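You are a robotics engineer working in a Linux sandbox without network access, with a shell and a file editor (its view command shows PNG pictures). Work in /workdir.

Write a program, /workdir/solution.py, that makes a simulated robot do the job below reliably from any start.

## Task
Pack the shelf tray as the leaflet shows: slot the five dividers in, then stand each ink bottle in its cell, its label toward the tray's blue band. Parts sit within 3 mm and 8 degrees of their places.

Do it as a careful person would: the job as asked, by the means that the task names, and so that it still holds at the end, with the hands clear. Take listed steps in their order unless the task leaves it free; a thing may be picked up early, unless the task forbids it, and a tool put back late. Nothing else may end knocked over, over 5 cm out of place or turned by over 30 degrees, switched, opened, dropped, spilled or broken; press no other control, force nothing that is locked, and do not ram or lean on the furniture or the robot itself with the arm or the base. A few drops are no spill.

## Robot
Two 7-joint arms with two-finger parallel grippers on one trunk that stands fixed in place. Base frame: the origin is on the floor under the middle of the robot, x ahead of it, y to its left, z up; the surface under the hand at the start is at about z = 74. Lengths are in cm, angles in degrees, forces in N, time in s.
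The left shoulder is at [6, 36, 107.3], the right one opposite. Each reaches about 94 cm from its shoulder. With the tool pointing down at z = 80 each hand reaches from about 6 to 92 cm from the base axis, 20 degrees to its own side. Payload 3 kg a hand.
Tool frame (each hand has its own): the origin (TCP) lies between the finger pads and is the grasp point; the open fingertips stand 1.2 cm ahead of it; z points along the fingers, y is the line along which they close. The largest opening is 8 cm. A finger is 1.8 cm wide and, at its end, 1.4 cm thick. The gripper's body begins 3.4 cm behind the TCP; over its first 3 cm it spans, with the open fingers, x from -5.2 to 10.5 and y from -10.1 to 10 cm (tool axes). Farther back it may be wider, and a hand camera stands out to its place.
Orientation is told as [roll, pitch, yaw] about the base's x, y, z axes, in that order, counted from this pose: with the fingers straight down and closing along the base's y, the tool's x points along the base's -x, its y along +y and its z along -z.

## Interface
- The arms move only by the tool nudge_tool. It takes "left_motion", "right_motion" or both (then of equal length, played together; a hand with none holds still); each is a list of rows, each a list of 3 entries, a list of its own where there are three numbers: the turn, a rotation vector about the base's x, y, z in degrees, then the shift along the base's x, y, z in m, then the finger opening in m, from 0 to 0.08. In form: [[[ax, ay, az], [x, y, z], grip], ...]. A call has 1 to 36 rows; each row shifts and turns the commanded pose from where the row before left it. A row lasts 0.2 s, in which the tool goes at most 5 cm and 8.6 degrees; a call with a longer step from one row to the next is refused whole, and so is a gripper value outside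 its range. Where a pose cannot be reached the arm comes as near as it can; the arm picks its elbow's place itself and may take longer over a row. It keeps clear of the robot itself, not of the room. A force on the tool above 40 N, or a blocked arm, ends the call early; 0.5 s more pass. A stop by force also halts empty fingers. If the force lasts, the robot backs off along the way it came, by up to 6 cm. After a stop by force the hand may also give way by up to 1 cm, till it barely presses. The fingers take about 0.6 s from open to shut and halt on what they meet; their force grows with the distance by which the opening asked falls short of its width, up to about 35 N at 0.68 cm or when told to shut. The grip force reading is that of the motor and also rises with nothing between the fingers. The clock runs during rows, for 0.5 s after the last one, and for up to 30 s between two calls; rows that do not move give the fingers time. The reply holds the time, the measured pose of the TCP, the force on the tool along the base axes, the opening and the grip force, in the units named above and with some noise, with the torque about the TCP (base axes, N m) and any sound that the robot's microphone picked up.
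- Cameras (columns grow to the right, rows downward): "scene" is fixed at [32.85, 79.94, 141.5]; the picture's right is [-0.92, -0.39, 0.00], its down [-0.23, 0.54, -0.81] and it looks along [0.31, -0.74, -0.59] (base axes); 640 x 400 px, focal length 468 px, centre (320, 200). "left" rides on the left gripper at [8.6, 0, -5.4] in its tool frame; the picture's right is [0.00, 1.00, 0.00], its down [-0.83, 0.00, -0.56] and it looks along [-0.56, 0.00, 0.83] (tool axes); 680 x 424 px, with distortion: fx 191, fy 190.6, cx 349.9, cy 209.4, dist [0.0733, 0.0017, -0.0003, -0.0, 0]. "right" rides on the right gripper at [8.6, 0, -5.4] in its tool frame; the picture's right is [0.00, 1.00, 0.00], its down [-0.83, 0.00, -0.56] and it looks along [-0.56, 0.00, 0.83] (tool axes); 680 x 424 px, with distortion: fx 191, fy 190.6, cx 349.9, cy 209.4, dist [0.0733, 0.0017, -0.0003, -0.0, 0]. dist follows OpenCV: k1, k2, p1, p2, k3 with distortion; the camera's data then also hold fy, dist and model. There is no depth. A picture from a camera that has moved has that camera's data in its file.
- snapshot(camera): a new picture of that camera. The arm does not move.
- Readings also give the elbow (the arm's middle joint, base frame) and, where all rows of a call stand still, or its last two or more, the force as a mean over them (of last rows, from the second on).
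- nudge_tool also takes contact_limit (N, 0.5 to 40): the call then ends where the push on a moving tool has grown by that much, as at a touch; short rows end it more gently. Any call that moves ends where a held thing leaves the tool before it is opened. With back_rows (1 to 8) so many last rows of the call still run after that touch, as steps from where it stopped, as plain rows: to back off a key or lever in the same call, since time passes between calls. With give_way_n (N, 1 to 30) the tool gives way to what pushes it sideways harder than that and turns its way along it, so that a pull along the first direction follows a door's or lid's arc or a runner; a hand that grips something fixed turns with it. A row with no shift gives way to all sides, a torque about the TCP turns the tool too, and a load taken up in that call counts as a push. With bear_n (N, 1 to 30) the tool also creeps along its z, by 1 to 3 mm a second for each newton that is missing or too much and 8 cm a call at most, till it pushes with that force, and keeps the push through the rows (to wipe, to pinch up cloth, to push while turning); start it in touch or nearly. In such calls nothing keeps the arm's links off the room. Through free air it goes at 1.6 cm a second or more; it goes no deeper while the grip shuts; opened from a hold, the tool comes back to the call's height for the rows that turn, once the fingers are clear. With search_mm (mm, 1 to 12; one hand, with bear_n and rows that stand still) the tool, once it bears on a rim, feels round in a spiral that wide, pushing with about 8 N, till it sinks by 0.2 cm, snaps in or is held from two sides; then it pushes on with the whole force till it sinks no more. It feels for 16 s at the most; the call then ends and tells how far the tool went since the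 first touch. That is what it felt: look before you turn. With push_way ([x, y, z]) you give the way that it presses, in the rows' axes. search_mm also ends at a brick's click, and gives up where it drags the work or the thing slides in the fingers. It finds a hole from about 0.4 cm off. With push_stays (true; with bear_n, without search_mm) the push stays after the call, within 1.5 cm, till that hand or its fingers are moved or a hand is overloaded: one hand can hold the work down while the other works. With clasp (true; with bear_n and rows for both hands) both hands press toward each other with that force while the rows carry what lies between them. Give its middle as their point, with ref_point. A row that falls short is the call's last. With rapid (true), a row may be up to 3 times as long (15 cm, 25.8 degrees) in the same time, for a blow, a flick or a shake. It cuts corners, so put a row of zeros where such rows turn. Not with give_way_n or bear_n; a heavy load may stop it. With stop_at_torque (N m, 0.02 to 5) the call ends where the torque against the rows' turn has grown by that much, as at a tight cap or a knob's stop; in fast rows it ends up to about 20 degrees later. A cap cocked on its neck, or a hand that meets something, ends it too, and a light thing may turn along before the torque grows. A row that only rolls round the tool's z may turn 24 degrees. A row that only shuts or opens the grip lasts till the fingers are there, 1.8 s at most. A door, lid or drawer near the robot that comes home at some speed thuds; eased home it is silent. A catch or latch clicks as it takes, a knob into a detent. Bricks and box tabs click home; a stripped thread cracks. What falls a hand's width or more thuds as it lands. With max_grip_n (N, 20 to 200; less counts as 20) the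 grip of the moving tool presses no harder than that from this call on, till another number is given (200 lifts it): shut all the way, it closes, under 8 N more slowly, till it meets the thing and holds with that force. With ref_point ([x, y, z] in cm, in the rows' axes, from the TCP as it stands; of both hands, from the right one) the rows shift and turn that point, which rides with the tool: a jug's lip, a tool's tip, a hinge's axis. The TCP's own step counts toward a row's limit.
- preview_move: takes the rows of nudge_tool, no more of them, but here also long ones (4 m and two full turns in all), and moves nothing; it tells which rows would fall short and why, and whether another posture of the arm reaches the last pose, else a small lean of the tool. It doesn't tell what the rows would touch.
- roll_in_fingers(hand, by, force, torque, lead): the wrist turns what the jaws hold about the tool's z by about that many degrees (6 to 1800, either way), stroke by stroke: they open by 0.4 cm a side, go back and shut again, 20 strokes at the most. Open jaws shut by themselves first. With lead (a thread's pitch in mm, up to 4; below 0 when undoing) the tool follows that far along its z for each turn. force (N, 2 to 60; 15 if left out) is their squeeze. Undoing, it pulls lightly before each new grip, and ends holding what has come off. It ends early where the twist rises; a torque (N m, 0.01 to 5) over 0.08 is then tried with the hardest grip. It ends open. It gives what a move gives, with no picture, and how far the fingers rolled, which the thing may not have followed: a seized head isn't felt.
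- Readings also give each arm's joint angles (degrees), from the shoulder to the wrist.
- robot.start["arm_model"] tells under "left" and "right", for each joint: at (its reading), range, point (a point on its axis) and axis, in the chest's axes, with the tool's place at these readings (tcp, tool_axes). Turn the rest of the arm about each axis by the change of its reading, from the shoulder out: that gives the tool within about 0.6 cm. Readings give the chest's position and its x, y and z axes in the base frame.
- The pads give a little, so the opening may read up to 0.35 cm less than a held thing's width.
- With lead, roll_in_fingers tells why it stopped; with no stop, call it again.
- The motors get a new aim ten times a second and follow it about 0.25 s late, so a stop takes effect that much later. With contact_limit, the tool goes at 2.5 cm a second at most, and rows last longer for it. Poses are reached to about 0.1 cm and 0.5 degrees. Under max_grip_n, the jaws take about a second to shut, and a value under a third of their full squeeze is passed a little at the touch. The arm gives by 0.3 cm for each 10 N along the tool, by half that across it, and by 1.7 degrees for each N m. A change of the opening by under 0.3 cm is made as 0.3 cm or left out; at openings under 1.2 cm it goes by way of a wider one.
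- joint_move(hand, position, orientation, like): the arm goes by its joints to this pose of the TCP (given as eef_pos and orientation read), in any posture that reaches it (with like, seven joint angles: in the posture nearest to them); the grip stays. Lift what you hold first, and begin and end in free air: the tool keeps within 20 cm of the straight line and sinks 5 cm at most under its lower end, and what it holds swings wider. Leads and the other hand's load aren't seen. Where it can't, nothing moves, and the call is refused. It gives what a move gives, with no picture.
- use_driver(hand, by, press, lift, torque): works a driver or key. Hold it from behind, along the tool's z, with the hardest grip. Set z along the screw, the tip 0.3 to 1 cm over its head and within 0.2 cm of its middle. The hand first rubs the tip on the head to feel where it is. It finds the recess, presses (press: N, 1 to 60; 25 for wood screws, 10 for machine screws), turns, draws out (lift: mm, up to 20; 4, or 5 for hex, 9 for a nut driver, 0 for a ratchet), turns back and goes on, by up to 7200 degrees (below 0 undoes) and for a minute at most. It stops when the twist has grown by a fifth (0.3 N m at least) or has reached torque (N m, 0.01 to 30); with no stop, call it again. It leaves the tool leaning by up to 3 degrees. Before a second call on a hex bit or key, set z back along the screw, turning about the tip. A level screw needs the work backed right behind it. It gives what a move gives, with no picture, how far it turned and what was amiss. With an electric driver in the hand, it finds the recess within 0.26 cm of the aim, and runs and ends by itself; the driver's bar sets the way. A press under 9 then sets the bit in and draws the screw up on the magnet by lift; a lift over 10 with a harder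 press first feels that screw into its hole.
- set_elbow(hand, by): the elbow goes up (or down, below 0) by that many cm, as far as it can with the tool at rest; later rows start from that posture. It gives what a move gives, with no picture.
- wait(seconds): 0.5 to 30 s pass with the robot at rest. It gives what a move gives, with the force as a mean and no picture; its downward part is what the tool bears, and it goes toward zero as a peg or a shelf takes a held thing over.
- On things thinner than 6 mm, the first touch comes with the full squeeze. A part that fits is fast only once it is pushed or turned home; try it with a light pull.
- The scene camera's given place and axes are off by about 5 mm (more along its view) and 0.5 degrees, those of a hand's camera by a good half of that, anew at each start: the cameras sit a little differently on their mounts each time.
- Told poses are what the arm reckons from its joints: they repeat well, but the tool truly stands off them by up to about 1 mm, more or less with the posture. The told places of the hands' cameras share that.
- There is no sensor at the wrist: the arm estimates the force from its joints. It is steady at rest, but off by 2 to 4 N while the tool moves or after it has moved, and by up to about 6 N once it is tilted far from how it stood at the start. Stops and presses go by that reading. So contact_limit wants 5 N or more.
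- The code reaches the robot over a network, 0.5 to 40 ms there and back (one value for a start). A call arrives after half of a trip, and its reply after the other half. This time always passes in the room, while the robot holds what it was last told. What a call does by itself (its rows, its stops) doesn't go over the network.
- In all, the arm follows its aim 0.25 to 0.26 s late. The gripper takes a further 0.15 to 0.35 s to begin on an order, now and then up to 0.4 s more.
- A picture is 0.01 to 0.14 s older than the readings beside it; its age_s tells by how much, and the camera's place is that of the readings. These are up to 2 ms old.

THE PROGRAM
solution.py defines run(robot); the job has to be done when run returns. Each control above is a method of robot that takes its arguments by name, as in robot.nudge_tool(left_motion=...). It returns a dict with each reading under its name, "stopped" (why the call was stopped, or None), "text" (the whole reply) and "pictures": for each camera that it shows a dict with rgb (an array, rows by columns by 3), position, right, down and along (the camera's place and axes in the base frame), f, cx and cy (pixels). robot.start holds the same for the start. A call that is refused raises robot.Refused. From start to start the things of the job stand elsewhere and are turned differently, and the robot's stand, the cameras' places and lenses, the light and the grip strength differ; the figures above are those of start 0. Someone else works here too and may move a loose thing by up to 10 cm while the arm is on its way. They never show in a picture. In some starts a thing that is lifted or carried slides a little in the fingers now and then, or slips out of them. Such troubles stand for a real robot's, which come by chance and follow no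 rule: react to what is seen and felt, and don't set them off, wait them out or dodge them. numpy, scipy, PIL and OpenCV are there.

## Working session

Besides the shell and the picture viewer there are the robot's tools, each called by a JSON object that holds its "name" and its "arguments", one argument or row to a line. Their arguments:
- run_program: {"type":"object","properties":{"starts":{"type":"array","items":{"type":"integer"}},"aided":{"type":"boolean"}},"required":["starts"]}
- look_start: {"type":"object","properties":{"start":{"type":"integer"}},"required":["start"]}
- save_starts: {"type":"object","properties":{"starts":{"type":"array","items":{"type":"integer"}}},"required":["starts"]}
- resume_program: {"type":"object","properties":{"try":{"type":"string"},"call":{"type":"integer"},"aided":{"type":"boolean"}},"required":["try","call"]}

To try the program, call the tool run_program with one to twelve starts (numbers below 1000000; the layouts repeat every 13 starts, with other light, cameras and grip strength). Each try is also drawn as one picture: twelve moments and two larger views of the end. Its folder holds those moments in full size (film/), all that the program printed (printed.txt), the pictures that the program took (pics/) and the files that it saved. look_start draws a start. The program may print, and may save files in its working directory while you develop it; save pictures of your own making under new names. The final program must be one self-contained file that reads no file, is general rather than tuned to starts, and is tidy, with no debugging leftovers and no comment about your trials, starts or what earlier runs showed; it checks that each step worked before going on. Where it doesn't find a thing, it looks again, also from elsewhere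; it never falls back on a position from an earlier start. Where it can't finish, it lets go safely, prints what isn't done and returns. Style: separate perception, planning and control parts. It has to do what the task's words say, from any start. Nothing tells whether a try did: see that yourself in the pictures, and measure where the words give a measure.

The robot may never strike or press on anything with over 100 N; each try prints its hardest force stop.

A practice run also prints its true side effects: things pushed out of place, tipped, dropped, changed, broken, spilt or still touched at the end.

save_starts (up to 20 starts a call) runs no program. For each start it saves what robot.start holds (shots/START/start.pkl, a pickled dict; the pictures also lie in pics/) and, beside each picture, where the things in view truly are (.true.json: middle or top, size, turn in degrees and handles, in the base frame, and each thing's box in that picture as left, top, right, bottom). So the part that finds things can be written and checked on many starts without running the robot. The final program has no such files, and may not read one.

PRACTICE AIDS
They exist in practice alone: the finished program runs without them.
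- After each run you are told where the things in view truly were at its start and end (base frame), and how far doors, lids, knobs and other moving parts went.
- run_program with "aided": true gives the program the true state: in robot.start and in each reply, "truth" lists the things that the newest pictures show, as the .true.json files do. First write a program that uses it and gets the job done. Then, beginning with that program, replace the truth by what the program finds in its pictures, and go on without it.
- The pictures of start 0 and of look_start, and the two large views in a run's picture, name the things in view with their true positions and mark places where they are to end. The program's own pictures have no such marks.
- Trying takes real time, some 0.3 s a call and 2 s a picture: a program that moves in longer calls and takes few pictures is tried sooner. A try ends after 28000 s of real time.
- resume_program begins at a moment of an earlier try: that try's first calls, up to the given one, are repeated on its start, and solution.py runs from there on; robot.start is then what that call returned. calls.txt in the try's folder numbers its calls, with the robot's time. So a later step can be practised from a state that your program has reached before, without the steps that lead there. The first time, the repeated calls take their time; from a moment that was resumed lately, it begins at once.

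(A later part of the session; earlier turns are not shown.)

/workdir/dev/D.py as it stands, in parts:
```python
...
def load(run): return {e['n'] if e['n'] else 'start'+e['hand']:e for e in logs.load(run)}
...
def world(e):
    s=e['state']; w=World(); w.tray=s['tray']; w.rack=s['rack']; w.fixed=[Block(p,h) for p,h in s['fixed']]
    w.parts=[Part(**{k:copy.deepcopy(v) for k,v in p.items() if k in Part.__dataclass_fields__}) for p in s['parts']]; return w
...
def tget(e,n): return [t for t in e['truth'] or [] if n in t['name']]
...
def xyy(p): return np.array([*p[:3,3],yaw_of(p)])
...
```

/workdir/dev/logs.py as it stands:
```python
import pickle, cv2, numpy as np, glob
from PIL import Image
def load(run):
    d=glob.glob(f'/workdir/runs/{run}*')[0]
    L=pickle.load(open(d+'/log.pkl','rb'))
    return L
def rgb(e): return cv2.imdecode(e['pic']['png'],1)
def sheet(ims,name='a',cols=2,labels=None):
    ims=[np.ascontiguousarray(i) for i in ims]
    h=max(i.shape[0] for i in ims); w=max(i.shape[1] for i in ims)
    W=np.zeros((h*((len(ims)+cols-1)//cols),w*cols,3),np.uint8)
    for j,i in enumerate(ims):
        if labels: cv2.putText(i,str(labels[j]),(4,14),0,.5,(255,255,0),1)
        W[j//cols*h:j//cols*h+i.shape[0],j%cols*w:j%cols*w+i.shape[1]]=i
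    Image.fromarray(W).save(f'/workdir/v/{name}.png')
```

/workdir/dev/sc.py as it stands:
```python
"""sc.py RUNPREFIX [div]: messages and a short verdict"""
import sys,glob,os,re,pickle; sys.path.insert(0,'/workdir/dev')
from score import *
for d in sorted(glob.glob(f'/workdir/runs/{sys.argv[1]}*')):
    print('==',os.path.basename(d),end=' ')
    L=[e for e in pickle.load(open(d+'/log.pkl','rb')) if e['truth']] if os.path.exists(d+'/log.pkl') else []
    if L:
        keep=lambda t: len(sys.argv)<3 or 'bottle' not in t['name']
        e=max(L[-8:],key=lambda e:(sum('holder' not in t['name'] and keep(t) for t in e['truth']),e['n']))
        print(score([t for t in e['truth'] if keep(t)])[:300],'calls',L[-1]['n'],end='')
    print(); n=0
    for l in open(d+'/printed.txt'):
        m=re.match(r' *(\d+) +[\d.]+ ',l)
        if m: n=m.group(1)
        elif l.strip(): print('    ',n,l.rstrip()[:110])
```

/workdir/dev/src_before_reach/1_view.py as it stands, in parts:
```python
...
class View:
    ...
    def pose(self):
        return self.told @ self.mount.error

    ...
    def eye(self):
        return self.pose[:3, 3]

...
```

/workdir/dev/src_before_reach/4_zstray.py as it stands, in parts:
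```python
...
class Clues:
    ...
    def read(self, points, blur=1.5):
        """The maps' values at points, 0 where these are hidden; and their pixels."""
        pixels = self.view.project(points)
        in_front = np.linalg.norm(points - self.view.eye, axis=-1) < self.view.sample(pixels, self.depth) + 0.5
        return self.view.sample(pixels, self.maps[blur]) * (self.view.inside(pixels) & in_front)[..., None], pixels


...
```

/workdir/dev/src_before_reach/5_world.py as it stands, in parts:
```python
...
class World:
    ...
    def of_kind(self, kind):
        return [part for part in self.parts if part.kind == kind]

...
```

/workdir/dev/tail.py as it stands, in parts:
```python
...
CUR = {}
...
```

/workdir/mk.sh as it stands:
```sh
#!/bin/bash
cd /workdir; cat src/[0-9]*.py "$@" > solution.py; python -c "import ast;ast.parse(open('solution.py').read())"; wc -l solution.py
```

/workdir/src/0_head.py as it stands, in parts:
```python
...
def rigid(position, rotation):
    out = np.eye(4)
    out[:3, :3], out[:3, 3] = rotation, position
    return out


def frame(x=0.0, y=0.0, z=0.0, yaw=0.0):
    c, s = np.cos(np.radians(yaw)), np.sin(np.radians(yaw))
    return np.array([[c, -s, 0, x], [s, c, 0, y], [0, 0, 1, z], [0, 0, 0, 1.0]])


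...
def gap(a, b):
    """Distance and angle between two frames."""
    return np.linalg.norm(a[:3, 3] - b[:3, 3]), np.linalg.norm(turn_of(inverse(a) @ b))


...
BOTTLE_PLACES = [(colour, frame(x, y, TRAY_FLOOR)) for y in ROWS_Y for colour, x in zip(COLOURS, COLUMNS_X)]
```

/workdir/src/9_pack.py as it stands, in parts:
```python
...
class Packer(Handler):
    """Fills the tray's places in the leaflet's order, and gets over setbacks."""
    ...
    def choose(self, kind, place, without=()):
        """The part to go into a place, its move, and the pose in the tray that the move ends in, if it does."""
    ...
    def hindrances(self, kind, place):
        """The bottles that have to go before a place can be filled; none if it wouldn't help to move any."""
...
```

```bash
cd /workdir && awk '$1>=270 && $1<=295' runs/039_start219/printed.txt | cut -c1-200; cat > dev/r39b.py <<'EOF'
exec(open('/workdir/dev/D.py').read())
L=load('039_start219')
for n in range(274,296):
    e=L.get(n)
    if not e: continue
    tr=tget(e,'shelf tray')[0]
    hp=[p for p in e['state']['parts'] if p['kind']=='purple']
    print(n,e['tag'][-22:],'tray est',xyy(e['state']['tray']).round(2),'true',tr['centre'][:2],tr['yaw'],'| held',[xyy(p['pose']).round(2).tolist() for p in hp if p['held']],[(t['centre'],t['yaw'],t.get('tilt')) for t in tget(e,'purple')])
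EOF
python dev/r39b.py
```

```text
 270  490.6 snap l take>hover_over>look
 271  492.3 nudge l take n4 p[66.02, -10.06, 83.75] o[0.0, -0.1, 0.2] F[0.2, -1.6, 0.0] g5.02 j[50, 56, -19] 
 272  494.2 nudge l take n7 p[66.03, -10.05, 81.36] o[0.0, -0.1, 0.2] F[-1.0, -0.3, -1.2] g5.02 j[50, 58, -18] 
 273  495.3 nudge l take n1 p[66.03, -10.05, 81.37] o[0.0, -0.1, 0.2] F[-1.0, 0.1, -1.3] g2.72 j[50, 58, -18] 
 274  495.3 snap l take>hold_of_bottle
 275  500.7 nudge l pack>carry n22 p[75.97, 6.61, 87.1] o[0.1, -0.2, -87.6] F[-0.9, -1.1, -3.0] g2.72 j[27, 52, -6] 
 276  500.7 snap l pack>check_hold>look
 277  502.1 nudge l pack>line_up n3 p[75.92, 6.59, 87.13] o[0.0, -0.2, -88.1] F[-0.5, -0.9, -2.7] g2.72 j[27, 52, -6] 
 278  504.1 nudge l pack>lower n13 p[75.86, 6.57, 84.91] o[-0.3, -0.2, -88.2] F[-2.4, -1.1, -3.2] g2.72 j[26, 54, -6] stopped in row 7 (left hand): the force on the tool changed by as much
 279  505.4 nudge l pack n4 p[75.93, 6.57, 87.17] o[0.0, -0.2, -88.1] F[-0.2, -1.2, -2.7] g2.72 j[27, 52, -6] 
 280  505.4 snap l pack>check_hold>look
 281  507.5 nudge l pack>line_up n6 p[76.0, 6.52, 87.17] o[0.0, -0.2, -89.4] F[0.4, -0.8, -1.9] g2.72 j[26, 52, -5] 
 282  509.4 nudge l pack>lower n13 p[75.96, 6.54, 85.04] o[-0.1, -0.2, -89.4] F[-1.1, -1.9, -0.8] g2.72 j[26, 54, -5] stopped in row 7 (left hand): the force on the tool changed by as much
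 283  510.8 nudge l pack n4 p[75.99, 6.55, 87.08] o[0.1, -0.2, -89.4] F[1.3, -1.1, -2.5] g2.72 j[26, 52, -5] 
 284  510.8 snap l pack>check_hold>look
 285  512.2 nudge l pack>line_up n3 p[76.17, 6.79, 87.06] o[0.3, -0.7, -88.9] F[0.3, -1.3, -3.0] g2.72 j[26, 52, -5] 
 286  514.1 nudge l pack>lower n13 p[76.27, 6.75, 85.33] o[0.4, -0.7, -88.4] F[1.3, 0.5, -0.4] g2.72 j[26, 53, -5] stopped in row 7 (left hand): the force on the tool changed by as much
 287  515.4 nudge l pack n4 p[76.2, 6.74, 87.07] o[0.3, -0.7, -88.4] F[-0.1, -0.8, -2.9] g2.72 j[26, 52, -5] 
 288  515.4 snap l pack>check_hold>look
 289  516.9 nudge l pack>line_up n3 p[75.72, 6.33, 87.11] o[-0.2, -0.9, -89.7] F[0.7, 0.4, -2.1] g2.72 j[26, 51, -4] 
 290  520.0 nudge l pack>lower n13 p[75.78, 6.37, 81.73] o[-0.1, -0.8, -89.6] F[-0.5, 2.5, -2.1] g2.72 j[25, 56, -4] 
 291  521.1 nudge l pack>let_go n1 p[75.75, 6.3, 81.69] o[-0.1, -0.8, -89.6] F[-0.7, 0.0, -1.8] g3.62 j[25, 56, -4] 
 292  522.7 nudge l pack>let_go n5 p[75.72, 6.33, 89.71] o[-0.1, -0.8, -89.6] F[0.2, -1.7, -2.1] g3.62 j[25, 49, -3] 
 293  522.7 snap l pack>look
 294  524.9 nudge l inspect>fly n5 p[66.25, 11.37, 89.53] o[-0.1, 0.1, -100.4] F[0.2, -1.1, -1.6] g3.62 j[25, 30, -3] 
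 295  524.9 snap l inspect>look
274 take>hold_of_bottle tray est [65.82  8.75 74.    1.69] true [65.6, 8.8] 2.0 | held [] [([66.0, -10.0, 77.9], 91.0, 0), ([75.5, 11.5, 78.3], 4.0, 0)]
275 pack>carry tray est [65.82  8.75 74.    1.69] true [65.6, 8.8] 2.0 | held [[66.12, -10.13, 74.0, 89.76]] [([76.0, 6.7, 83.6], 3.0, 0), ([75.5, 11.5, 78.3], 4.0, 0)]
276 pack>check_hold>look tray est [65.82  8.75 74.    1.69] true [65.6, 8.8] 2.0 | held [[75.92, 6.54, 79.78, 1.93]] [([76.0, 6.7, 83.6], 3.0, 0), ([75.5, 11.5, 78.3], 4.0, 0)]
277 pack>line_up tray est [65.82  8.7  74.    1.78] true [65.6, 8.8] 2.0 | held [[75.92, 6.54, 79.78, 1.93]] [([75.9, 6.7, 83.7], 2.0, 0), ([75.5, 11.5, 78.3], 4.0, 0)]
278 pack>lower tray est [65.82  8.7  74.    1.78] true [65.6, 8.8] 2.0 | held [[75.85, 6.54, 79.81, 1.91]] [([75.9, 6.7, 81.4], 2.0, 0), ([75.5, 11.5, 78.3], 4.0, 0)]
279 pack tray est [65.82  8.7  74.    1.78] true [65.6, 8.8] 2.0 | held [[75.75, 6.52, 77.59, 1.81]] [([75.9, 6.7, 83.7], 2.0, 0), ([75.5, 11.5, 78.3], 4.0, 0)]
280 pack>check_hold>look tray est [65.82  8.7  74.    1.78] true [65.6, 8.8] 2.0 | held [[75.86, 6.52, 79.85, 1.91]] [([75.9, 6.7, 83.7], 2.0, 0), ([75.5, 11.5, 78.3], 4.0, 0)]
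281 pack>line_up tray est [65.83  8.7  74.    1.77] true [65.6, 8.8] 2.0 | held [[75.86, 6.52, 79.85, 1.91]] [([76.0, 6.6, 83.7], 1.0, 0), ([75.5, 11.5, 78.3], 4.0, 0)]
282 pack>lower tray est [65.83  8.7  74.    1.77] true [65.6, 8.8] 2.0 | held [[75.93, 6.47, 79.87, 1.76]] [([75.9, 6.7, 81.6], 1.0, 1), ([75.5, 11.5, 78.3], 4.0, 0)]
283 pack tray est [65.83  8.7  74.    1.77] true [65.6, 8.8] 2.0 | held [[75.88, 6.49, 77.74, 1.76]] [([76.0, 6.7, 83.6], 1.0, 1), ([75.5, 11.5, 78.3], 4.0, 0)]
284 pack>check_hold>look tray est [65.83  8.7  74.    1.77] true [65.6, 8.8] 2.0 | held [[75.93, 6.5, 79.78, 1.76]] [([76.0, 6.7, 83.6], 1.0, 1), ([75.5, 11.5, 78.3], 4.0, 0)]
285 pack>line_up tray est [65.83  8.7  74.    1.76] true [65.6, 8.8] 2.0 | held [[75.93, 6.5, 79.78, 1.76]] [([76.2, 6.9, 83.6], 1.0, 0), ([75.5, 11.5, 78.3], 4.0, 0)]
286 pack>lower tray est [65.83  8.7  74.    1.76] true [65.6, 8.8] 2.0 | held [[76.14, 6.75, 79.75, 1.34]] [([76.3, 6.8, 81.9], 2.0, 0), ([75.5, 11.5, 78.3], 4.0, 0)]
287 pack tray est [65.83  8.7  74.    1.76] true [65.6, 8.8] 2.0 | held [[76.25, 6.71, 78.02, 1.84]] [([76.2, 6.8, 83.6], 2.0, 0), ([75.5, 11.5, 78.3], 4.0, 0)]
288 pack>check_hold>look tray est [65.83  8.7  74.    1.76] true [65.6, 8.8] 2.0 | held [[76.17, 6.7, 79.76, 1.84]] [([76.2, 6.8, 83.6], 2.0, 0), ([75.5, 11.5, 78.3], 4.0, 0)]
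289 pack>line_up tray est [65.83  8.72 74.    1.76] true [65.6, 8.8] 2.0 | held [[76.17, 6.7, 79.76, 1.84]] [([75.7, 6.4, 83.6], 1.0, 0), ([75.5, 11.5, 78.3], 4.0, 0)]
290 pack>lower tray est [65.83  8.72 74.    1.76] true [65.6, 8.8] 2.0 | held [[75.63, 6.29, 79.81, 1.66]] [([75.8, 6.5, 78.3], 1.0, 0), ([75.5, 11.5, 78.3], 4.0, 0)]
291 pack>let_go tray est [65.83  8.72 74.    1.76] true [65.6, 8.8] 2.0 | held [] [([75.8, 6.5, 78.3], 1.0, 0), ([75.5, 11.5, 78.3], 4.0, 0)]
292 pack>let_go tray est [65.83  8.72 74.    1.76] true [65.6, 8.8] 2.0 | held [] [([75.8, 6.5, 78.3], 1.0, 0), ([75.5, 11.5, 78.3], 4.0, 0)]
293 pack>look tray est [65.83  8.72 74.    1.76] true [65.6, 8.8] 2.0 | held [] [([75.8, 6.5, 78.3], 1.0, 0), ([75.5, 11.5, 78.3], 4.0, 0)]
294 inspect>fly tray est [65.83  8.71 74.    1.77] true [65.6, 8.8] 2.0 | held [] [([75.8, 6.5, 78.3], 1.0, 0), ([75.5, 11.5, 78.3], 4.0, 0)]
295 inspect>look tray est [65.83  8.71 74.    1.77] true [65.6, 8.8] 2.0 | held [] [([75.8, 6.5, 78.3], 1.0, 0), ([75.5, 11.5, 78.3], 4.0, 0)]
```

```bash
cd /workdir && cat > dev/h_unreach.py <<'EOF'

# dev: the farther orange bottle counts as out of reach; the nearer green one as hemmed in by its nearest neighbour
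_bm = best_move
BAN = {}
def best_move(part, starts, goals, blocks, *a, **k):
    w = CUR['p'].world
    if not BAN and len(w.of_kind('orange')) == 2:
        BAN['far'] = max(w.of_kind('orange'), key=lambda p: p.pose[0, 3])
        pairs = [(gap(g.pose, o.pose)[0], g, o) for g in w.of_kind('red') for o in w.parts if o.is_bottle and o.kind in ('green', 'blue', 'purple')]
        d, g, o = min(pairs, key=lambda t: t[0]); BAN['hem'] = g, o, o.pose.copy()
        print('BAN', BAN['far'].pose[:2, 3], 'hem', g.pose[:2, 3], 'by', o.kind, round(d, 1))
    if part is BAN.get('far'): return None
    if BAN and part is BAN['hem'][0] and part.is_loose:
        at = BAN['hem'][2][:2, 3]
        if any(np.linalg.norm(b.pose[:2, 3] - at) < 1.0 for b in blocks): return None
    return _bm(part, starts, goals, blocks, *a, **k)
_hi = Packer.hindrances
def _h(self, kind, place):
    t0 = time.process_time(); r = _hi(self, kind, place); print('HINDRANCES', kind, [p.name for p in r], '%.1f s' % (time.process_time() - t0)); return r
Packer.hindrances = _h
EOF
./mk.sh dev/tail.py dev/h_unreach.py
```

```text
2923 solution.py
```

{"name": "run_program", "arguments": {
  "starts": [3],
  "aided": true
}}

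```text
start 3: the program ran to its end; ended at 473 s after 264 calls; force stops 0; side effects: none; picture: runs/040_start3/film.png
truly, at the start (base frame, cm): shelf tray middle [75.8, 4.7, 76.0], turned -89.0 degrees; long divider middle [77.7, 37.3, 76.6], turned -117.0 degrees; short divider middle [72.6, 48.3, 76.6], turned -27.0 degrees; short divider middle [70.1, 43.4, 76.6], turned -27.0 degrees; short divider middle [67.6, 38.5, 76.6], turned -27.0 degrees; short divider middle [65.1, 33.6, 76.6], turned -27.0 degrees; red ink bottle middle [68.9, -36.8, 77.9], turned -27.0 degrees; red ink bottle middle [51.3, -7.6, 77.9], turned 131.0 degrees; orange ink bottle middle [87.4, 8.9, 77.9], turned -84.0 degrees; orange ink bottle middle [62.6, -13.8, 77.9], turned 27.0 degrees; green ink bottle middle [89.2, -15.0, 77.9], turned 61.0 degrees; green ink bottle middle [69.6, -28.8, 77.9], turned 56.0 degrees; blue ink bottle middle [55.7, -23.1, 77.9], turned 173.0 degrees; blue ink bottle middle [84.5, -37.8, 77.9], turned 62.0 degrees; purple ink bottle middle [60.3, 3.6, 77.9], turned 65.0 degrees; purple ink bottle middle [81.6, -25.4, 77.9], turned 65.0 degrees
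truly, at the end (base frame, cm): shelf tray middle [75.7, 5.0, 76.0], turned -89.0 degrees; long divider middle [75.7, 4.9, 76.2], turned -89.0 degrees; short divider middle [75.5, 12.5, 76.2], turned 1.0 degrees; short divider middle [75.6, 7.5, 76.2], turned 1.0 degrees; short divider middle [75.7, 2.5, 76.2], turned 1.0 degrees; short divider middle [75.8, -2.5, 76.2], turned 1.0 degrees; red ink bottle middle [73.1, 15.0, 78.3], turned -90.0 degrees; red ink bottle middle [78.0, 15.1, 78.3], turned -89.0 degrees; orange ink bottle middle [87.4, 8.9, 77.9], turned -84.0 degrees; orange ink bottle middle [78.0, 10.1, 78.3], turned -90.0 degrees; green ink bottle middle [73.2, 4.9, 78.3], turned -89.0 degrees; green ink bottle middle [78.1, 5.2, 78.3], turned -89.0 degrees; blue ink bottle middle [78.3, 0.0, 78.3], turned -89.0 degrees; blue ink bottle middle [73.2, -0.1, 78.3], turned -90.0 degrees; purple ink bottle middle [78.2, -4.9, 78.3], turned -89.0 degrees; purple ink bottle middle [73.2, -5.0, 78.3], turned -89.0 degrees
```

```bash
cd /workdir && python dev/sc.py 040; ./mk.sh && python dev/lint.py; awk 'length>120' solution.py | wc -l; grep -n -i -E "start [0-9]|trial|debug|TODO|pickle|open\(|truth" solution.py | head; cp solution.py dev/final_candidate2.py; md5sum solution.py
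```

```text
== 040_start3 14/15 worst 9.37 cm 5 deg BAD [('orange ink bottle', [-3.7, 11.77], 77.9, 5.0, 0)] calls 264
     35 BAN [87.3746476   8.95649133] hem [ 68.83469881 -36.7892993 ] by green 8.0
     194 HINDRANCES orange [] 0.0 s
     194 Going on without one place: no orange part can be brought to its place.
     253 HINDRANCES orange [] 0.0 s
     253 Going on without one place: no orange part can be brought to its place.
     257 HINDRANCES orange [] 0.0 s
     257 Going on without one place: no orange part can be brought to its place.
     264 Not done: the orange bottle at [-5.0, -2.5] in the tray
     264 cpu 65
2851 solution.py
undefined {}
unused []
attr? {'X', 'CENTRE', 'STEP', 'Y'}
0
b7778208e2f5d92447cc5b0a37cbb9da  solution.py
```

```bash
cd /workdir && cat > dev/r40.py <<'EOF'
exec(open('/workdir/dev/D.py').read())
import time, types
L=load('040_start3')
e=next(e for n,e in L.items() if e.get('state') and sum(p['place'] is not None for p in e['state']['parts'])==5)
w=world(e)
p=Packer.__new__(Packer); p.world=w; p.arm=types.SimpleNamespace(hand='left')
reds=w.of_kind('red'); w.parts.remove(reds[1]); red=reds[0]
red.pose=frame(60,-25,74,0); red.faces=np.array([1,-1,-1,-1.])
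others=[b for b in w.parts if b.is_bottle and b is not red]
for b in others: b.pose=frame(100,100+10*others.index(b),74)
for b,(x,y) in zip(others,[(4.5,0),(-4.5,0),(0,4.5),(0,-4.5),(9,7)]):
    b.pose=rigid([60+x,-25+y,75.5 if abs(x)+abs(y)<5 else 74],np.eye(3))
kind,place=BOTTLE_PLACES[0]
t0=time.process_time(); print('choose',p.choose(kind,place) is not None)
print([(b.name,b.pose[:2,3]) for b in p.hindrances(kind,place)],time.process_time()-t0)
EOF
python dev/r40.py
```

```text
choose False
[('orange bottle', array([ 64.5, -25. ])), ('purple bottle', array([ 55.5, -25. ]))] 2.5056382509999997
```

{"name": "run_program", "arguments": {
  "starts": [220,221,222,223,224,225,226,227,228,229,230,231]
}}

```text
start 220: the program ran to its end; ended at 512 s after 271 calls; force stops 0; side effects: none; picture: runs/041_start220/film.png
truly, at the start (base frame, cm): shelf tray middle [48.0, 3.2, 76.0], turned 122.0 degrees; long divider middle [63.1, 32.1, 76.6], turned -100.0 degrees; short divider middle [55.1, 41.1, 76.6], turned -10.0 degrees; short divider middle [54.1, 35.7, 76.6], turned -10.0 degrees; short divider middle [53.1, 30.3, 76.6], turned -10.0 degrees; short divider middle [52.1, 24.9, 76.6], turned -10.0 degrees; red ink bottle middle [75.5, -20.0, 77.9], turned 59.0 degrees; red ink bottle middle [53.3, -18.7, 77.9], turned -180.0 degrees; orange ink bottle middle [72.6, -7.8, 77.9], turned 108.0 degrees; orange ink bottle middle [84.3, -29.1, 77.9], turned 98.0 degrees; green ink bottle middle [72.9, 0.1, 77.9], turned 77.0 degrees; green ink bottle middle [61.6, -31.7, 77.9], turned -91.0 degrees; blue ink bottle middle [68.9, 8.0, 77.9], turned -76.0 degrees; blue ink bottle middle [64.0, -20.1, 77.9], turned 173.0 degrees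; purple ink bottle middle [91.3, -19.3, 77.9], turned -165.0 degrees; purple ink bottle middle [66.1, -39.4, 77.9], turned 104.0 degrees
truly, at the end (base frame, cm): shelf tray middle [47.8, 3.1, 76.0], turned 122.0 degrees; long divider middle [47.9, 3.1, 76.2], turned -58.0 degrees; short divider middle [51.8, -3.3, 76.2], turned -148.0 degrees; short divider middle [49.2, 1.0, 76.2], turned -148.0 degrees; short divider middle [46.6, 5.2, 76.2], turned -148.0 degrees; short divider middle [43.9, 9.4, 76.2], turned -148.0 degrees; red ink bottle middle [55.3, -4.2, 78.3], turned 121.0 degrees; red ink bottle middle [51.1, -6.8, 78.3], turned 122.0 degrees; orange ink bottle middle [48.4, -2.5, 78.3], turned 122.0 degrees; orange ink bottle middle [52.8, 0.1, 78.3], turned 122.0 degrees; green ink bottle middle [45.9, 1.8, 78.3], turned 121.0 degrees; green ink bottle middle [50.0, 4.4, 78.3], turned 122.0 degrees; blue ink bottle middle [47.4, 8.7, 78.3], turned 122.0 degrees; blue ink bottle middle [43.2, 5.9, 78.3], turned 123.0 degrees; purple ink bottle middle [44.8, 12.8, 78.3], turned 121.0 degrees; purple ink bottle middle [40.6, 10.3, 78.3], turned 121.0 degrees
Setback: the blue bottle is not where it was.
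The tray is packed.

start 221: the program ran to its end; ended at 492 s after 270 calls; force stops 0; side effects: none; picture: runs/041_start221/film.png
truly, at the start (base frame, cm): shelf tray middle [59.3, 4.2, 76.0], turned -83.0 degrees; long divider middle [78.9, 36.9, 76.6], turned -72.0 degrees; short divider middle [67.6, 41.2, 76.6], turned 18.0 degrees; short divider middle [69.2, 35.9, 76.6], turned 18.0 degrees; short divider middle [70.9, 30.7, 76.6], turned 18.0 degrees; short divider middle [72.6, 25.5, 76.6], turned 18.0 degrees; red ink bottle middle [75.2, -21.5, 77.9], turned -103.0 degrees; red ink bottle middle [62.4, -16.3, 77.9], turned -10.0 degrees; orange ink bottle middle [75.8, 9.6, 77.9], turned 108.0 degrees; orange ink bottle middle [60.9, -24.7, 77.9], turned -79.0 degrees; green ink bottle middle [73.2, -13.3, 77.9], turned -37.0 degrees; green ink bottle middle [57.0, -38.9, 77.9], turned -81.0 degrees; blue ink bottle middle [83.8, -25.7, 77.9], turned -29.0 degrees; blue ink bottle middle [40.6, -25.6, 77.9], turned 84.0 degrees; purple ink bottle middle [70.5, -29.4, 77.9], turned -99.0 degrees; purple ink bottle middle [43.2, -0.4, 77.9], turned -149.0 degrees
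truly, at the end (base frame, cm): shelf tray middle [59.0, 4.9, 76.0], turned -83.0 degrees; long divider middle [59.0, 4.9, 76.2], turned -83.0 degrees; short divider middle [58.1, 12.4, 76.2], turned 7.0 degrees; short divider middle [58.7, 7.4, 76.2], turned 7.0 degrees; short divider middle [59.3, 2.4, 76.2], turned 7.0 degrees; short divider middle [59.9, -2.6, 76.2], turned 7.0 degrees; red ink bottle middle [60.4, 15.1, 78.3], turned -84.0 degrees; red ink bottle middle [55.3, 14.6, 78.3], turned -84.0 degrees; orange ink bottle middle [56.0, 9.8, 78.3], turned -83.0 degrees; orange ink bottle middle [60.9, 10.3, 78.3], turned -83.0 degrees; green ink bottle middle [56.5, 4.7, 78.3], turned -84.0 degrees; green ink bottle middle [61.6, 5.2, 78.3], turned -83.0 degrees; blue ink bottle middle [62.1, 0.2, 78.3], turned -83.0 degrees; blue ink bottle middle [57.1, -0.3, 78.3], turned -83.0 degrees; purple ink bottle middle [62.7, -4.7, 78.3], turned -84.0 degrees; purple ink bottle middle [57.7, -5.3, 78.3], turned -82.0 degrees
Setback: the orange bottle is not where it was.
The tray is packed.

start 222: the program ran to its end; ended at 563 s after 298 calls; force stops 0; side effects: none; picture: runs/041_start222/film.png
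truly, at the start (base frame, cm): shelf tray middle [68.1, 4.5, 76.0], turned -171.0 degrees; long divider middle [72.6, 26.7, 76.6], turned -113.0 degrees; short divider middle [66.8, 37.3, 76.6], turned -23.0 degrees; short divider middle [64.7, 32.3, 76.6], turned -23.0 degrees; short divider middle [62.5, 27.2, 76.6], turned -23.0 degrees; short divider middle [60.4, 22.1, 76.6], turned -23.0 degrees; red ink bottle middle [82.0, -21.1, 77.9], turned 5.0 degrees; red ink bottle middle [69.2, -38.8, 77.9], turned 120.0 degrees; orange ink bottle middle [55.7, -23.2, 77.9], turned -92.0 degrees; orange ink bottle middle [67.5, -18.4, 77.9], turned -103.0 degrees; green ink bottle middle [40.9, -18.1, 77.9], turned 19.0 degrees; green ink bottle middle [50.1, -51.3, 77.9], turned 56.0 degrees; blue ink bottle middle [54.1, -13.4, 77.9], turned -177.0 degrees; blue ink bottle middle [78.1, -10.0, 77.9], turned 154.0 degrees; purple ink bottle middle [58.2, -49.6, 77.9], turned 95.0 degrees; purple ink bottle middle [93.4, -32.3, 77.9], turned -62.0 degrees
truly, at the end (base frame, cm): shelf tray middle [68.4, 4.5, 76.0], turned -170.0 degrees; long divider middle [68.4, 4.5, 76.2], turned 9.0 degrees; short divider middle [75.9, 5.8, 76.2], turned -81.0 degrees; short divider middle [70.9, 4.9, 76.2], turned -81.0 degrees; short divider middle [66.0, 4.1, 76.2], turned -81.0 degrees; short divider middle [61.1, 3.3, 76.2], turned -81.0 degrees; red ink bottle middle [77.9, 8.7, 78.3], turned -170.0 degrees; red ink bottle middle [78.8, 3.7, 78.3], turned -173.0 degrees; orange ink bottle middle [73.1, 7.9, 78.3], turned -170.0 degrees; orange ink bottle middle [73.8, 2.9, 78.3], turned -170.0 degrees; green ink bottle middle [68.1, 7.0, 78.3], turned -170.0 degrees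; green ink bottle middle [69.0, 2.1, 78.3], turned -170.0 degrees; blue ink bottle middle [63.9, 1.3, 78.3], turned -169.0 degrees; blue ink bottle middle [63.1, 6.1, 78.3], turned -171.0 degrees; purple ink bottle middle [59.0, 0.4, 78.3], turned -171.0 degrees; purple ink bottle middle [58.1, 5.3, 78.3], turned -170.0 degrees
The tray is packed.

start 223: the program ran to its end; ended at 495 s after 270 calls; force stops 0; side effects: none; picture: runs/041_start223/film.png
truly, at the start (base frame, cm): shelf tray middle [52.9, 9.7, 76.0], turned -9.0 degrees; long divider middle [67.4, 39.0, 76.6], turned -61.0 degrees; short divider middle [55.5, 41.0, 76.6], turned 29.0 degrees; short divider middle [58.2, 36.2, 76.6], turned 29.0 degrees; short divider middle [60.8, 31.4, 76.6], turned 29.0 degrees; short divider middle [63.5, 26.6, 76.6], turned 29.0 degrees; red ink bottle middle [50.3, -17.2, 77.9], turned -163.0 degrees; red ink bottle middle [90.8, -31.2, 77.9], turned 56.0 degrees; orange ink bottle middle [82.6, -10.9, 77.9], turned -41.0 degrees; orange ink bottle middle [67.5, -27.0, 77.9], turned 52.0 degrees; green ink bottle middle [74.5, 2.4, 77.9], turned -162.0 degrees; green ink bottle middle [82.9, -22.1, 77.9], turned -30.0 degrees; blue ink bottle middle [68.0, -5.5, 77.9], turned -64.0 degrees; blue ink bottle middle [41.4, -34.7, 77.9], turned 84.0 degrees; purple ink bottle middle [46.1, -8.0, 77.9], turned -2.0 degrees; purple ink bottle middle [73.6, -17.5, 77.9], turned -105.0 degrees
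truly, at the end (base frame, cm): shelf tray middle [53.0, 9.5, 76.0], turned -9.0 degrees; long divider middle [53.1, 9.5, 76.2], turned -9.0 degrees; short divider middle [45.6, 10.7, 76.2], turned -99.0 degrees; short divider middle [50.6, 9.9, 76.2], turned -99.0 degrees; short divider middle [55.5, 9.1, 76.2], turned -99.0 degrees; short divider middle [60.4, 8.3, 76.2], turned -99.0 degrees; red ink bottle middle [43.6, 13.5, 78.3], turned -10.0 degrees; red ink bottle middle [42.8, 8.5, 78.3], turned -9.0 degrees; orange ink bottle middle [47.8, 7.8, 78.3], turned -9.0 degrees; orange ink bottle middle [48.5, 12.7, 78.3], turned -9.0 degrees; green ink bottle middle [53.6, 11.8, 78.3], turned -9.0 degrees; green ink bottle middle [52.7, 6.9, 78.3], turned -9.0 degrees; blue ink bottle middle [58.4, 11.1, 78.3], turned -9.0 degrees; blue ink bottle middle [57.7, 6.2, 78.3], turned -11.0 degrees; purple ink bottle middle [62.5, 5.4, 78.3], turned -9.0 degrees; purple ink bottle middle [63.3, 10.4, 78.3], turned -9.0 degrees
The tray is packed.

start 224: the program ran to its end; ended at 537 s after 289 calls; force stops 0; side effects: none; picture: runs/041_start224/film.png
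truly, at the start (base frame, cm): shelf tray middle [75.8, 4.7, 76.0], turned -89.0 degrees; long divider middle [77.7, 37.3, 76.6], turned -117.0 degrees; short divider middle [72.6, 48.3, 76.6], turned -27.0 degrees; short divider middle [70.1, 43.4, 76.6], turned -27.0 degrees; short divider middle [67.6, 38.5, 76.6], turned -27.0 degrees; short divider middle [65.1, 33.6, 76.6], turned -27.0 degrees; red ink bottle middle [68.9, -36.8, 77.9], turned -27.0 degrees; red ink bottle middle [51.3, -7.6, 77.9], turned 131.0 degrees; orange ink bottle middle [87.4, 8.9, 77.9], turned -84.0 degrees; orange ink bottle middle [62.6, -13.8, 77.9], turned 27.0 degrees; green ink bottle middle [89.2, -15.0, 77.9], turned 61.0 degrees; green ink bottle middle [69.6, -28.8, 77.9], turned 56.0 degrees; blue ink bottle middle [55.7, -23.1, 77.9], turned 173.0 degrees; blue ink bottle middle [84.5, -37.8, 77.9], turned 62.0 degrees; purple ink bottle middle [60.3, 3.6, 77.9], turned 65.0 degrees; purple ink bottle middle [81.6, -25.4, 77.9], turned 65.0 degrees
truly, at the end (base frame, cm): shelf tray middle [75.8, 5.1, 76.0], turned -90.0 degrees; long divider middle [75.8, 5.1, 76.2], turned -90.0 degrees; short divider middle [75.8, 12.6, 76.2], turned 0.0 degrees; short divider middle [75.8, 7.6, 76.2], turned 0.0 degrees; short divider middle [75.8, 2.6, 76.2], turned 0.0 degrees; short divider middle [75.9, -2.4, 76.2], turned 0.0 degrees; red ink bottle middle [73.3, 15.1, 78.3], turned -90.0 degrees; red ink bottle middle [78.3, 15.2, 78.3], turned -89.0 degrees; orange ink bottle middle [73.2, 10.3, 78.3], turned -90.0 degrees; orange ink bottle middle [78.3, 10.2, 78.3], turned -90.0 degrees; green ink bottle middle [73.3, 5.1, 78.3], turned -90.0 degrees; green ink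 bottle middle [78.2, 5.3, 78.3], turned -89.0 degrees; blue ink bottle middle [78.4, 0.0, 78.3], turned -90.0 degrees; blue ink bottle middle [73.3, 0.0, 78.3], turned -90.0 degrees; purple ink bottle middle [78.3, -4.7, 78.3], turned -89.0 degrees; purple ink bottle middle [73.4, -4.9, 78.3], turned -89.0 degrees
Setback: the blue bottle slipped out of the fingers.
The tray is packed.

start 225: the program ran to its end; ended at 547 s after 311 calls; force stops 0; side effects: none; picture: runs/041_start225/film.png
truly, at the start (base frame, cm): shelf tray middle [55.5, 13.1, 76.0], turned 99.0 degrees; long divider middle [83.2, 49.0, 76.6], turned -61.0 degrees; short divider middle [71.3, 51.0, 76.6], turned 29.0 degrees; short divider middle [73.9, 46.2, 76.6], turned 29.0 degrees; short divider middle [76.6, 41.4, 76.6], turned 29.0 degrees; short divider middle [79.2, 36.6, 76.6], turned 29.0 degrees; red ink bottle middle [88.8, -14.5, 77.9], turned 160.0 degrees; red ink bottle middle [81.2, -5.7, 77.9], turned -3.0 degrees; orange ink bottle middle [73.7, 25.8, 77.9], turned 3.0 degrees; orange ink bottle middle [58.9, -15.2, 77.9], turned 97.0 degrees; green ink bottle middle [84.5, 20.7, 77.9], turned 145.0 degrees; green ink bottle middle [72.0, -19.7, 77.9], turned -171.0 degrees; blue ink bottle middle [77.1, 8.8, 77.9], turned -179.0 degrees; blue ink bottle middle [69.1, -30.8, 77.9], turned 63.0 degrees; purple ink bottle middle [81.3, -13.8, 77.9], turned 143.0 degrees; purple ink bottle middle [60.9, -7.1, 77.9], turned 72.0 degrees
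truly, at the end (base frame, cm): shelf tray middle [55.8, 13.2, 76.0], turned 99.0 degrees; long divider middle [55.8, 13.3, 76.2], turned -81.0 degrees; short divider middle [57.0, 5.9, 76.2], turned 9.0 degrees; short divider middle [56.2, 10.8, 76.2], turned 9.0 degrees; short divider middle [55.4, 15.7, 76.2], turned 9.0 degrees; short divider middle [54.5, 20.7, 76.2], turned 9.0 degrees; red ink bottle middle [59.8, 3.8, 78.3], turned 104.0 degrees; red ink bottle middle [54.9, 2.9, 78.3], turned 100.0 degrees; orange ink bottle middle [59.1, 8.6, 78.3], turned 100.0 degrees; orange ink bottle middle [54.2, 7.9, 78.3], turned 99.0 degrees; green ink bottle middle [53.4, 12.9, 78.3], turned 99.0 degrees; green ink bottle middle [58.3, 13.8, 78.3], turned 99.0 degrees; blue ink bottle middle [52.6, 17.8, 78.3], turned 101.0 degrees; blue ink bottle middle [57.5, 18.6, 78.3], turned 101.0 degrees; purple ink bottle middle [56.5, 23.5, 78.3], turned 100.0 degrees; purple ink bottle middle [51.8, 22.7, 78.3], turned 99.0 degrees
Setback: the blue bottle is not where it was.
The tray is packed.

start 226: the program ran to its end; ended at 575 s after 295 calls; force stops 0; side effects: none; picture: runs/041_start226/film.png
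truly, at the start (base frame, cm): shelf tray middle [75.0, -0.2, 76.0], turned -176.0 degrees; long divider middle [84.2, 31.1, 76.6], turned -100.0 degrees; short divider middle [76.2, 40.2, 76.6], turned -10.0 degrees; short divider middle [75.2, 34.8, 76.6], turned -10.0 degrees; short divider middle [74.2, 29.4, 76.6], turned -10.0 degrees; short divider middle [73.3, 24.0, 76.6], turned -10.0 degrees; red ink bottle middle [80.2, -35.3, 77.9], turned -89.0 degrees; red ink bottle middle [91.5, -28.5, 77.9], turned 138.0 degrees; orange ink bottle middle [75.6, -14.6, 77.9], turned -39.0 degrees; orange ink bottle middle [60.5, -11.8, 77.9], turned -90.0 degrees; green ink bottle middle [52.7, -16.6, 77.9], turned 95.0 degrees; green ink bottle middle [45.1, -23.8, 77.9], turned 61.0 degrees; blue ink bottle middle [54.6, -0.7, 77.9], turned -143.0 degrees; blue ink bottle middle [84.3, -45.2, 77.9], turned 139.0 degrees; purple ink bottle middle [81.2, -24.9, 77.9], turned -126.0 degrees; purple ink bottle middle [51.0, -38.5, 77.9], turned -1.0 degrees
truly, at the end (base frame, cm): shelf tray middle [75.0, -0.4, 76.0], turned -175.0 degrees; long divider middle [75.0, -0.4, 76.2], turned 5.0 degrees; short divider middle [77.5, -0.2, 76.2], turned -85.0 degrees; short divider middle [72.6, -0.6, 76.2], turned -85.0 degrees; short divider middle [67.5, -1.1, 76.2], turned -85.0 degrees; short divider middle [82.5, 0.2, 76.2], turned -85.0 degrees; red ink bottle middle [85.2, -2.0, 78.3], turned -173.0 degrees; red ink bottle middle [84.7, 2.9, 78.3], turned -175.0 degrees; orange ink bottle middle [79.8, 2.5, 78.3], turned -175.0 degrees; orange ink bottle middle [80.3, -2.5, 78.3], turned -176.0 degrees; green ink bottle middle [74.9, 2.0, 78.3], turned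 -176.0 degrees; green ink bottle middle [75.4, -2.9, 78.3], turned -175.0 degrees; blue ink bottle middle [70.3, -3.4, 78.3], turned -174.0 degrees; blue ink bottle middle [69.9, 1.6, 78.3], turned -174.0 degrees; purple ink bottle middle [65.2, -3.8, 78.3], turned -175.0 degrees; purple ink bottle middle [64.9, 1.4, 78.3], turned -176.0 degrees
The tray is packed.

start 227: the program ran to its end; ended at 532 s after 277 calls; force stops 0; side effects: none; picture: runs/041_start227/film.png
truly, at the start (base frame, cm): shelf tray middle [50.0, 10.0, 76.0], turned -17.0 degrees; long divider middle [73.0, 33.1, 76.6], turned -115.0 degrees; short divider middle [67.6, 43.9, 76.6], turned -25.0 degrees; short divider middle [65.3, 39.0, 76.6], turned -25.0 degrees; short divider middle [62.9, 34.0, 76.6], turned -25.0 degrees; short divider middle [60.5, 29.0, 76.6], turned -25.0 degrees; red ink bottle middle [85.3, -28.3, 77.9], turned 148.0 degrees; red ink bottle middle [75.3, -34.2, 77.9], turned -36.0 degrees; orange ink bottle middle [81.7, 7.6, 77.9], turned -124.0 degrees; orange ink bottle middle [66.3, -3.7, 77.9], turned 108.0 degrees; green ink bottle middle [72.5, -11.4, 77.9], turned -97.0 degrees; green ink bottle middle [63.0, -27.1, 77.9], turned -25.0 degrees; blue ink bottle middle [57.5, -14.1, 77.9], turned 103.0 degrees; blue ink bottle middle [81.0, -10.4, 77.9], turned -47.0 degrees; purple ink bottle middle [71.2, 12.1, 77.9], turned 108.0 degrees; purple ink bottle middle [54.5, -3.4, 77.9], turned 134.0 degrees
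truly, at the end (base frame, cm): shelf tray middle [50.2, 9.8, 76.0], turned -18.0 degrees; long divider middle [50.2, 9.8, 76.2], turned -18.0 degrees; short divider middle [43.0, 12.1, 76.2], turned -108.0 degrees; short divider middle [47.8, 10.5, 76.2], turned -108.0 degrees; short divider middle [52.6, 9.0, 76.2], turned -108.0 degrees; short divider middle [57.4, 7.5, 76.2], turned -108.0 degrees; red ink bottle middle [40.0, 10.5, 78.3], turned -18.0 degrees; red ink bottle middle [41.5, 15.2, 78.3], turned -17.0 degrees; orange ink bottle middle [44.7, 8.8, 78.3], turned -17.0 degrees; orange ink bottle middle [46.2, 13.7, 78.3], turned -18.0 degrees; green ink bottle middle [51.0, 12.0, 78.3], turned -18.0 degrees; green ink bottle middle [49.5, 7.4, 78.3], turned -18.0 degrees; blue ink bottle middle [55.7, 10.7, 78.3], turned -18.0 degrees; blue ink bottle middle [54.3, 5.8, 78.3], turned -18.0 degrees; purple ink bottle middle [59.0, 4.4, 78.3], turned -19.0 degrees; purple ink bottle middle [60.5, 9.1, 78.3], turned -18.0 degrees
The tray is packed.

start 228: the program ran to its end; ended at 484 s after 261 calls; force stops 0; side effects: none; picture: runs/041_start228/film.png
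truly, at the start (base frame, cm): shelf tray middle [60.8, 5.1, 76.0], turned -85.0 degrees; long divider middle [63.7, 42.7, 76.6], turned -59.0 degrees; short divider middle [51.7, 44.2, 76.6], turned 31.0 degrees; short divider middle [54.6, 39.5, 76.6], turned 31.0 degrees; short divider middle [57.4, 34.8, 76.6], turned 31.0 degrees; short divider middle [60.3, 30.1, 76.6], turned 31.0 degrees; red ink bottle middle [73.8, -15.8, 77.9], turned 15.0 degrees; red ink bottle middle [79.9, 4.6, 77.9], turned -111.0 degrees; orange ink bottle middle [49.3, 5.3, 77.9], turned -156.0 degrees; orange ink bottle middle [45.7, -7.0, 77.9], turned 161.0 degrees; green ink bottle middle [61.0, -14.3, 77.9], turned 164.0 degrees; green ink bottle middle [62.0, -21.4, 77.9], turned -70.0 degrees; blue ink bottle middle [80.4, -24.2, 77.9], turned 93.0 degrees; blue ink bottle middle [47.8, -41.6, 77.9], turned -59.0 degrees; purple ink bottle middle [80.9, -40.2, 77.9], turned -32.0 degrees; purple ink bottle middle [72.7, -24.1, 77.9], turned 55.0 degrees
truly, at the end (base frame, cm): shelf tray middle [60.9, 5.2, 76.0], turned -85.0 degrees; long divider middle [60.9, 5.1, 76.2], turned -85.0 degrees; short divider middle [60.2, 12.6, 76.2], turned 5.0 degrees; short divider middle [60.7, 7.7, 76.2], turned 5.0 degrees; short divider middle [61.1, 2.7, 76.2], turned 5.0 degrees; short divider middle [61.6, -2.3, 76.2], turned 5.0 degrees; red ink bottle middle [62.5, 15.4, 78.3], turned -85.0 degrees; red ink bottle middle [57.6, 15.0, 78.3], turned -86.0 degrees; orange ink bottle middle [62.9, 10.5, 78.3], turned -85.0 degrees; orange ink bottle middle [58.0, 9.9, 78.3], turned -86.0 degrees; green ink bottle middle [58.3, 4.9, 78.3], turned -86.0 degrees; green ink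 bottle middle [63.3, 5.4, 78.3], turned -85.0 degrees; blue ink bottle middle [58.8, 0.0, 78.3], turned -85.0 degrees; blue ink bottle middle [63.8, 0.4, 78.3], turned -86.0 degrees; purple ink bottle middle [64.2, -4.7, 78.3], turned -84.0 degrees; purple ink bottle middle [59.2, -4.9, 78.3], turned -84.0 degrees
The tray is packed.

start 229: the program ran to its end; ended at 488 s after 266 calls; force stops 0; side effects: none; picture: runs/041_start229/film.png
truly, at the start (base frame, cm): shelf tray middle [60.3, 7.2, 76.0], turned -154.0 degrees; long divider middle [78.0, 39.7, 76.6], turned -114.0 degrees; short divider middle [72.4, 50.5, 76.6], turned -24.0 degrees; short divider middle [70.1, 45.4, 76.6], turned -24.0 degrees; short divider middle [67.9, 40.4, 76.6], turned -24.0 degrees; short divider middle [65.6, 35.4, 76.6], turned -24.0 degrees; red ink bottle middle [74.2, 22.4, 77.9], turned -19.0 degrees; red ink bottle middle [71.7, -19.0, 77.9], turned 146.0 degrees; orange ink bottle middle [80.4, 5.3, 77.9], turned -170.0 degrees; orange ink bottle middle [77.3, -8.1, 77.9], turned 123.0 degrees; green ink bottle middle [86.5, -11.2, 77.9], turned -48.0 degrees; green ink bottle middle [89.8, -18.8, 77.9], turned -104.0 degrees; blue ink bottle middle [72.0, -27.3, 77.9], turned 137.0 degrees; blue ink bottle middle [76.0, -36.2, 77.9], turned -129.0 degrees; purple ink bottle middle [48.2, -8.1, 77.9], turned 15.0 degrees; purple ink bottle middle [66.2, -36.3, 77.9], turned -99.0 degrees
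truly, at the end (base frame, cm): shelf tray middle [60.3, 7.6, 76.0], turned -155.0 degrees; long divider middle [60.3, 7.6, 76.2], turned -155.0 degrees; short divider middle [67.1, 10.8, 76.2], turned -65.0 degrees; short divider middle [62.6, 8.7, 76.2], turned -65.0 degrees; short divider middle [58.0, 6.6, 76.2], turned -65.0 degrees; short divider middle [53.5, 4.4, 76.2], turned -65.0 degrees; red ink bottle middle [70.3, 9.6, 78.3], turned -156.0 degrees; red ink bottle middle [68.3, 14.2, 78.3], turned -155.0 degrees; orange ink bottle middle [65.9, 7.5, 78.3], turned -153.0 degrees; orange ink bottle middle [63.9, 12.0, 78.3], turned -155.0 degrees; green ink bottle middle [61.4, 5.3, 78.3], turned -154.0 degrees; green ink bottle middle [59.2, 9.9, 78.3], turned -155.0 degrees; blue ink bottle middle [54.6, 7.7, 78.3], turned -154.0 degrees; blue ink bottle middle [56.7, 3.2, 78.3], turned -154.0 degrees; purple ink bottle middle [50.2, 5.6, 78.3], turned -156.0 degrees; purple ink bottle middle [52.4, 0.9, 78.3], turned -155.0 degrees
The tray is packed.

start 230: the program ran to its end; ended at 520 s after 280 calls; force stops 0; side effects: none; picture: runs/041_start230/film.png
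truly, at the start (base frame, cm): shelf tray middle [57.1, 5.7, 76.0], turned 175.0 degrees; long divider middle [70.5, 30.7, 76.6], turned -103.0 degrees; short divider middle [63.0, 40.2, 76.6], turned -13.0 degrees; short divider middle [61.7, 34.9, 76.6], turned -13.0 degrees; short divider middle [60.4, 29.5, 76.6], turned -13.0 degrees; short divider middle [59.2, 24.2, 76.6], turned -13.0 degrees; red ink bottle middle [45.7, -16.7, 77.9], turned 144.0 degrees; red ink bottle middle [60.9, -25.7, 77.9], turned 71.0 degrees; orange ink bottle middle [55.7, -12.4, 77.9], turned 81.0 degrees; orange ink bottle middle [78.1, -2.2, 77.9], turned -108.0 degrees; green ink bottle middle [68.2, -36.2, 77.9], turned 151.0 degrees; green ink bottle middle [79.1, -26.2, 77.9], turned 77.0 degrees; blue ink bottle middle [80.5, -18.5, 77.9], turned 138.0 degrees; blue ink bottle middle [90.2, -27.0, 77.9], turned 25.0 degrees; purple ink bottle middle [93.5, -38.7, 77.9], turned 41.0 degrees; purple ink bottle middle [78.7, -35.3, 77.9], turned -103.0 degrees
truly, at the end (base frame, cm): shelf tray middle [57.3, 5.7, 76.0], turned 175.0 degrees; long divider middle [57.3, 5.7, 76.2], turned -5.0 degrees; short divider middle [64.8, 5.1, 76.2], turned -95.0 degrees; short divider middle [59.9, 5.5, 76.2], turned -95.0 degrees; short divider middle [54.9, 5.9, 76.2], turned -95.0 degrees; short divider middle [49.8, 6.4, 76.2], turned -95.0 degrees; red ink bottle middle [67.1, 2.3, 78.3], turned 174.0 degrees; red ink bottle middle [67.6, 7.2, 78.3], turned 175.0 degrees; orange ink bottle middle [62.2, 2.7, 78.3], turned 175.0 degrees; orange ink bottle middle [62.6, 7.7, 78.3], turned 175.0 degrees; green ink bottle middle [57.7, 8.1, 78.3], turned 175.0 degrees;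 green ink bottle middle [57.3, 3.2, 78.3], turned 174.0 degrees; blue ink bottle middle [52.3, 3.6, 78.3], turned 175.0 degrees; blue ink bottle middle [52.7, 8.6, 78.3], turned 175.0 degrees; purple ink bottle middle [47.7, 9.2, 78.3], turned 175.0 degrees; purple ink bottle middle [47.0, 4.1, 78.3], turned 175.0 degrees
The tray is packed.

start 231: the program ran to its end; ended at 507 s after 272 calls; force stops 0; side effects: none; picture: runs/041_start231/film.png
truly, at the start (base frame, cm): shelf tray middle [54.0, 7.8, 76.0], turned 70.0 degrees; long divider middle [82.4, 36.0, 76.6], turned -97.0 degrees; short divider middle [74.0, 44.6, 76.6], turned -7.0 degrees; short divider middle [73.3, 39.2, 76.6], turned -7.0 degrees; short divider middle [72.6, 33.7, 76.6], turned -7.0 degrees; short divider middle [71.8, 28.3, 76.6], turned -7.0 degrees; red ink bottle middle [52.8, -33.8, 77.9], turned -42.0 degrees; red ink bottle middle [65.5, -34.4, 77.9], turned -82.0 degrees; orange ink bottle middle [76.0, 5.6, 77.9], turned 93.0 degrees; orange ink bottle middle [83.6, -16.0, 77.9], turned -75.0 degrees; green ink bottle middle [50.2, -20.3, 77.9], turned 139.0 degrees; green ink bottle middle [66.8, -17.6, 77.9], turned 156.0 degrees; blue ink bottle middle [68.8, -8.0, 77.9], turned 88.0 degrees; blue ink bottle middle [78.1, -30.5, 77.9], turned 115.0 degrees; purple ink bottle middle [57.9, -10.0, 77.9], turned -96.0 degrees; purple ink bottle middle [74.8, -18.5, 77.9], turned -95.0 degrees
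truly, at the end (base frame, cm): shelf tray middle [54.0, 7.9, 76.0], turned 69.0 degrees; long divider middle [54.0, 7.9, 76.2], turned -111.0 degrees; short divider middle [51.4, 0.9, 76.2], turned -20.0 degrees; short divider middle [53.2, 5.6, 76.2], turned -21.0 degrees; short divider middle [54.9, 10.3, 76.2], turned -21.0 degrees; short divider middle [56.6, 15.0, 76.2], turned -21.0 degrees; red ink bottle middle [48.2, -0.6, 78.3], turned 69.0 degrees; red ink bottle middle [53.0, -2.2, 78.3], turned 70.0 degrees; orange ink bottle middle [50.0, 4.2, 78.3], turned 70.0 degrees; orange ink bottle middle [54.7, 2.4, 78.3], turned 70.0 degrees; green ink bottle middle [51.7, 8.9, 78.3], turned 70.0 degrees; green ink bottle middle [56.2, 7.1, 78.3], turned 71.0 degrees; blue ink bottle middle [53.4, 13.5, 78.3], turned 69.0 degrees; blue ink bottle middle [58.0, 11.6, 78.3], turned 70.0 degrees; purple ink bottle middle [59.9, 16.3, 78.3], turned 70.0 degrees; purple ink bottle middle [55.3, 18.1, 78.3], turned 70.0 degrees
The tray is packed.
```

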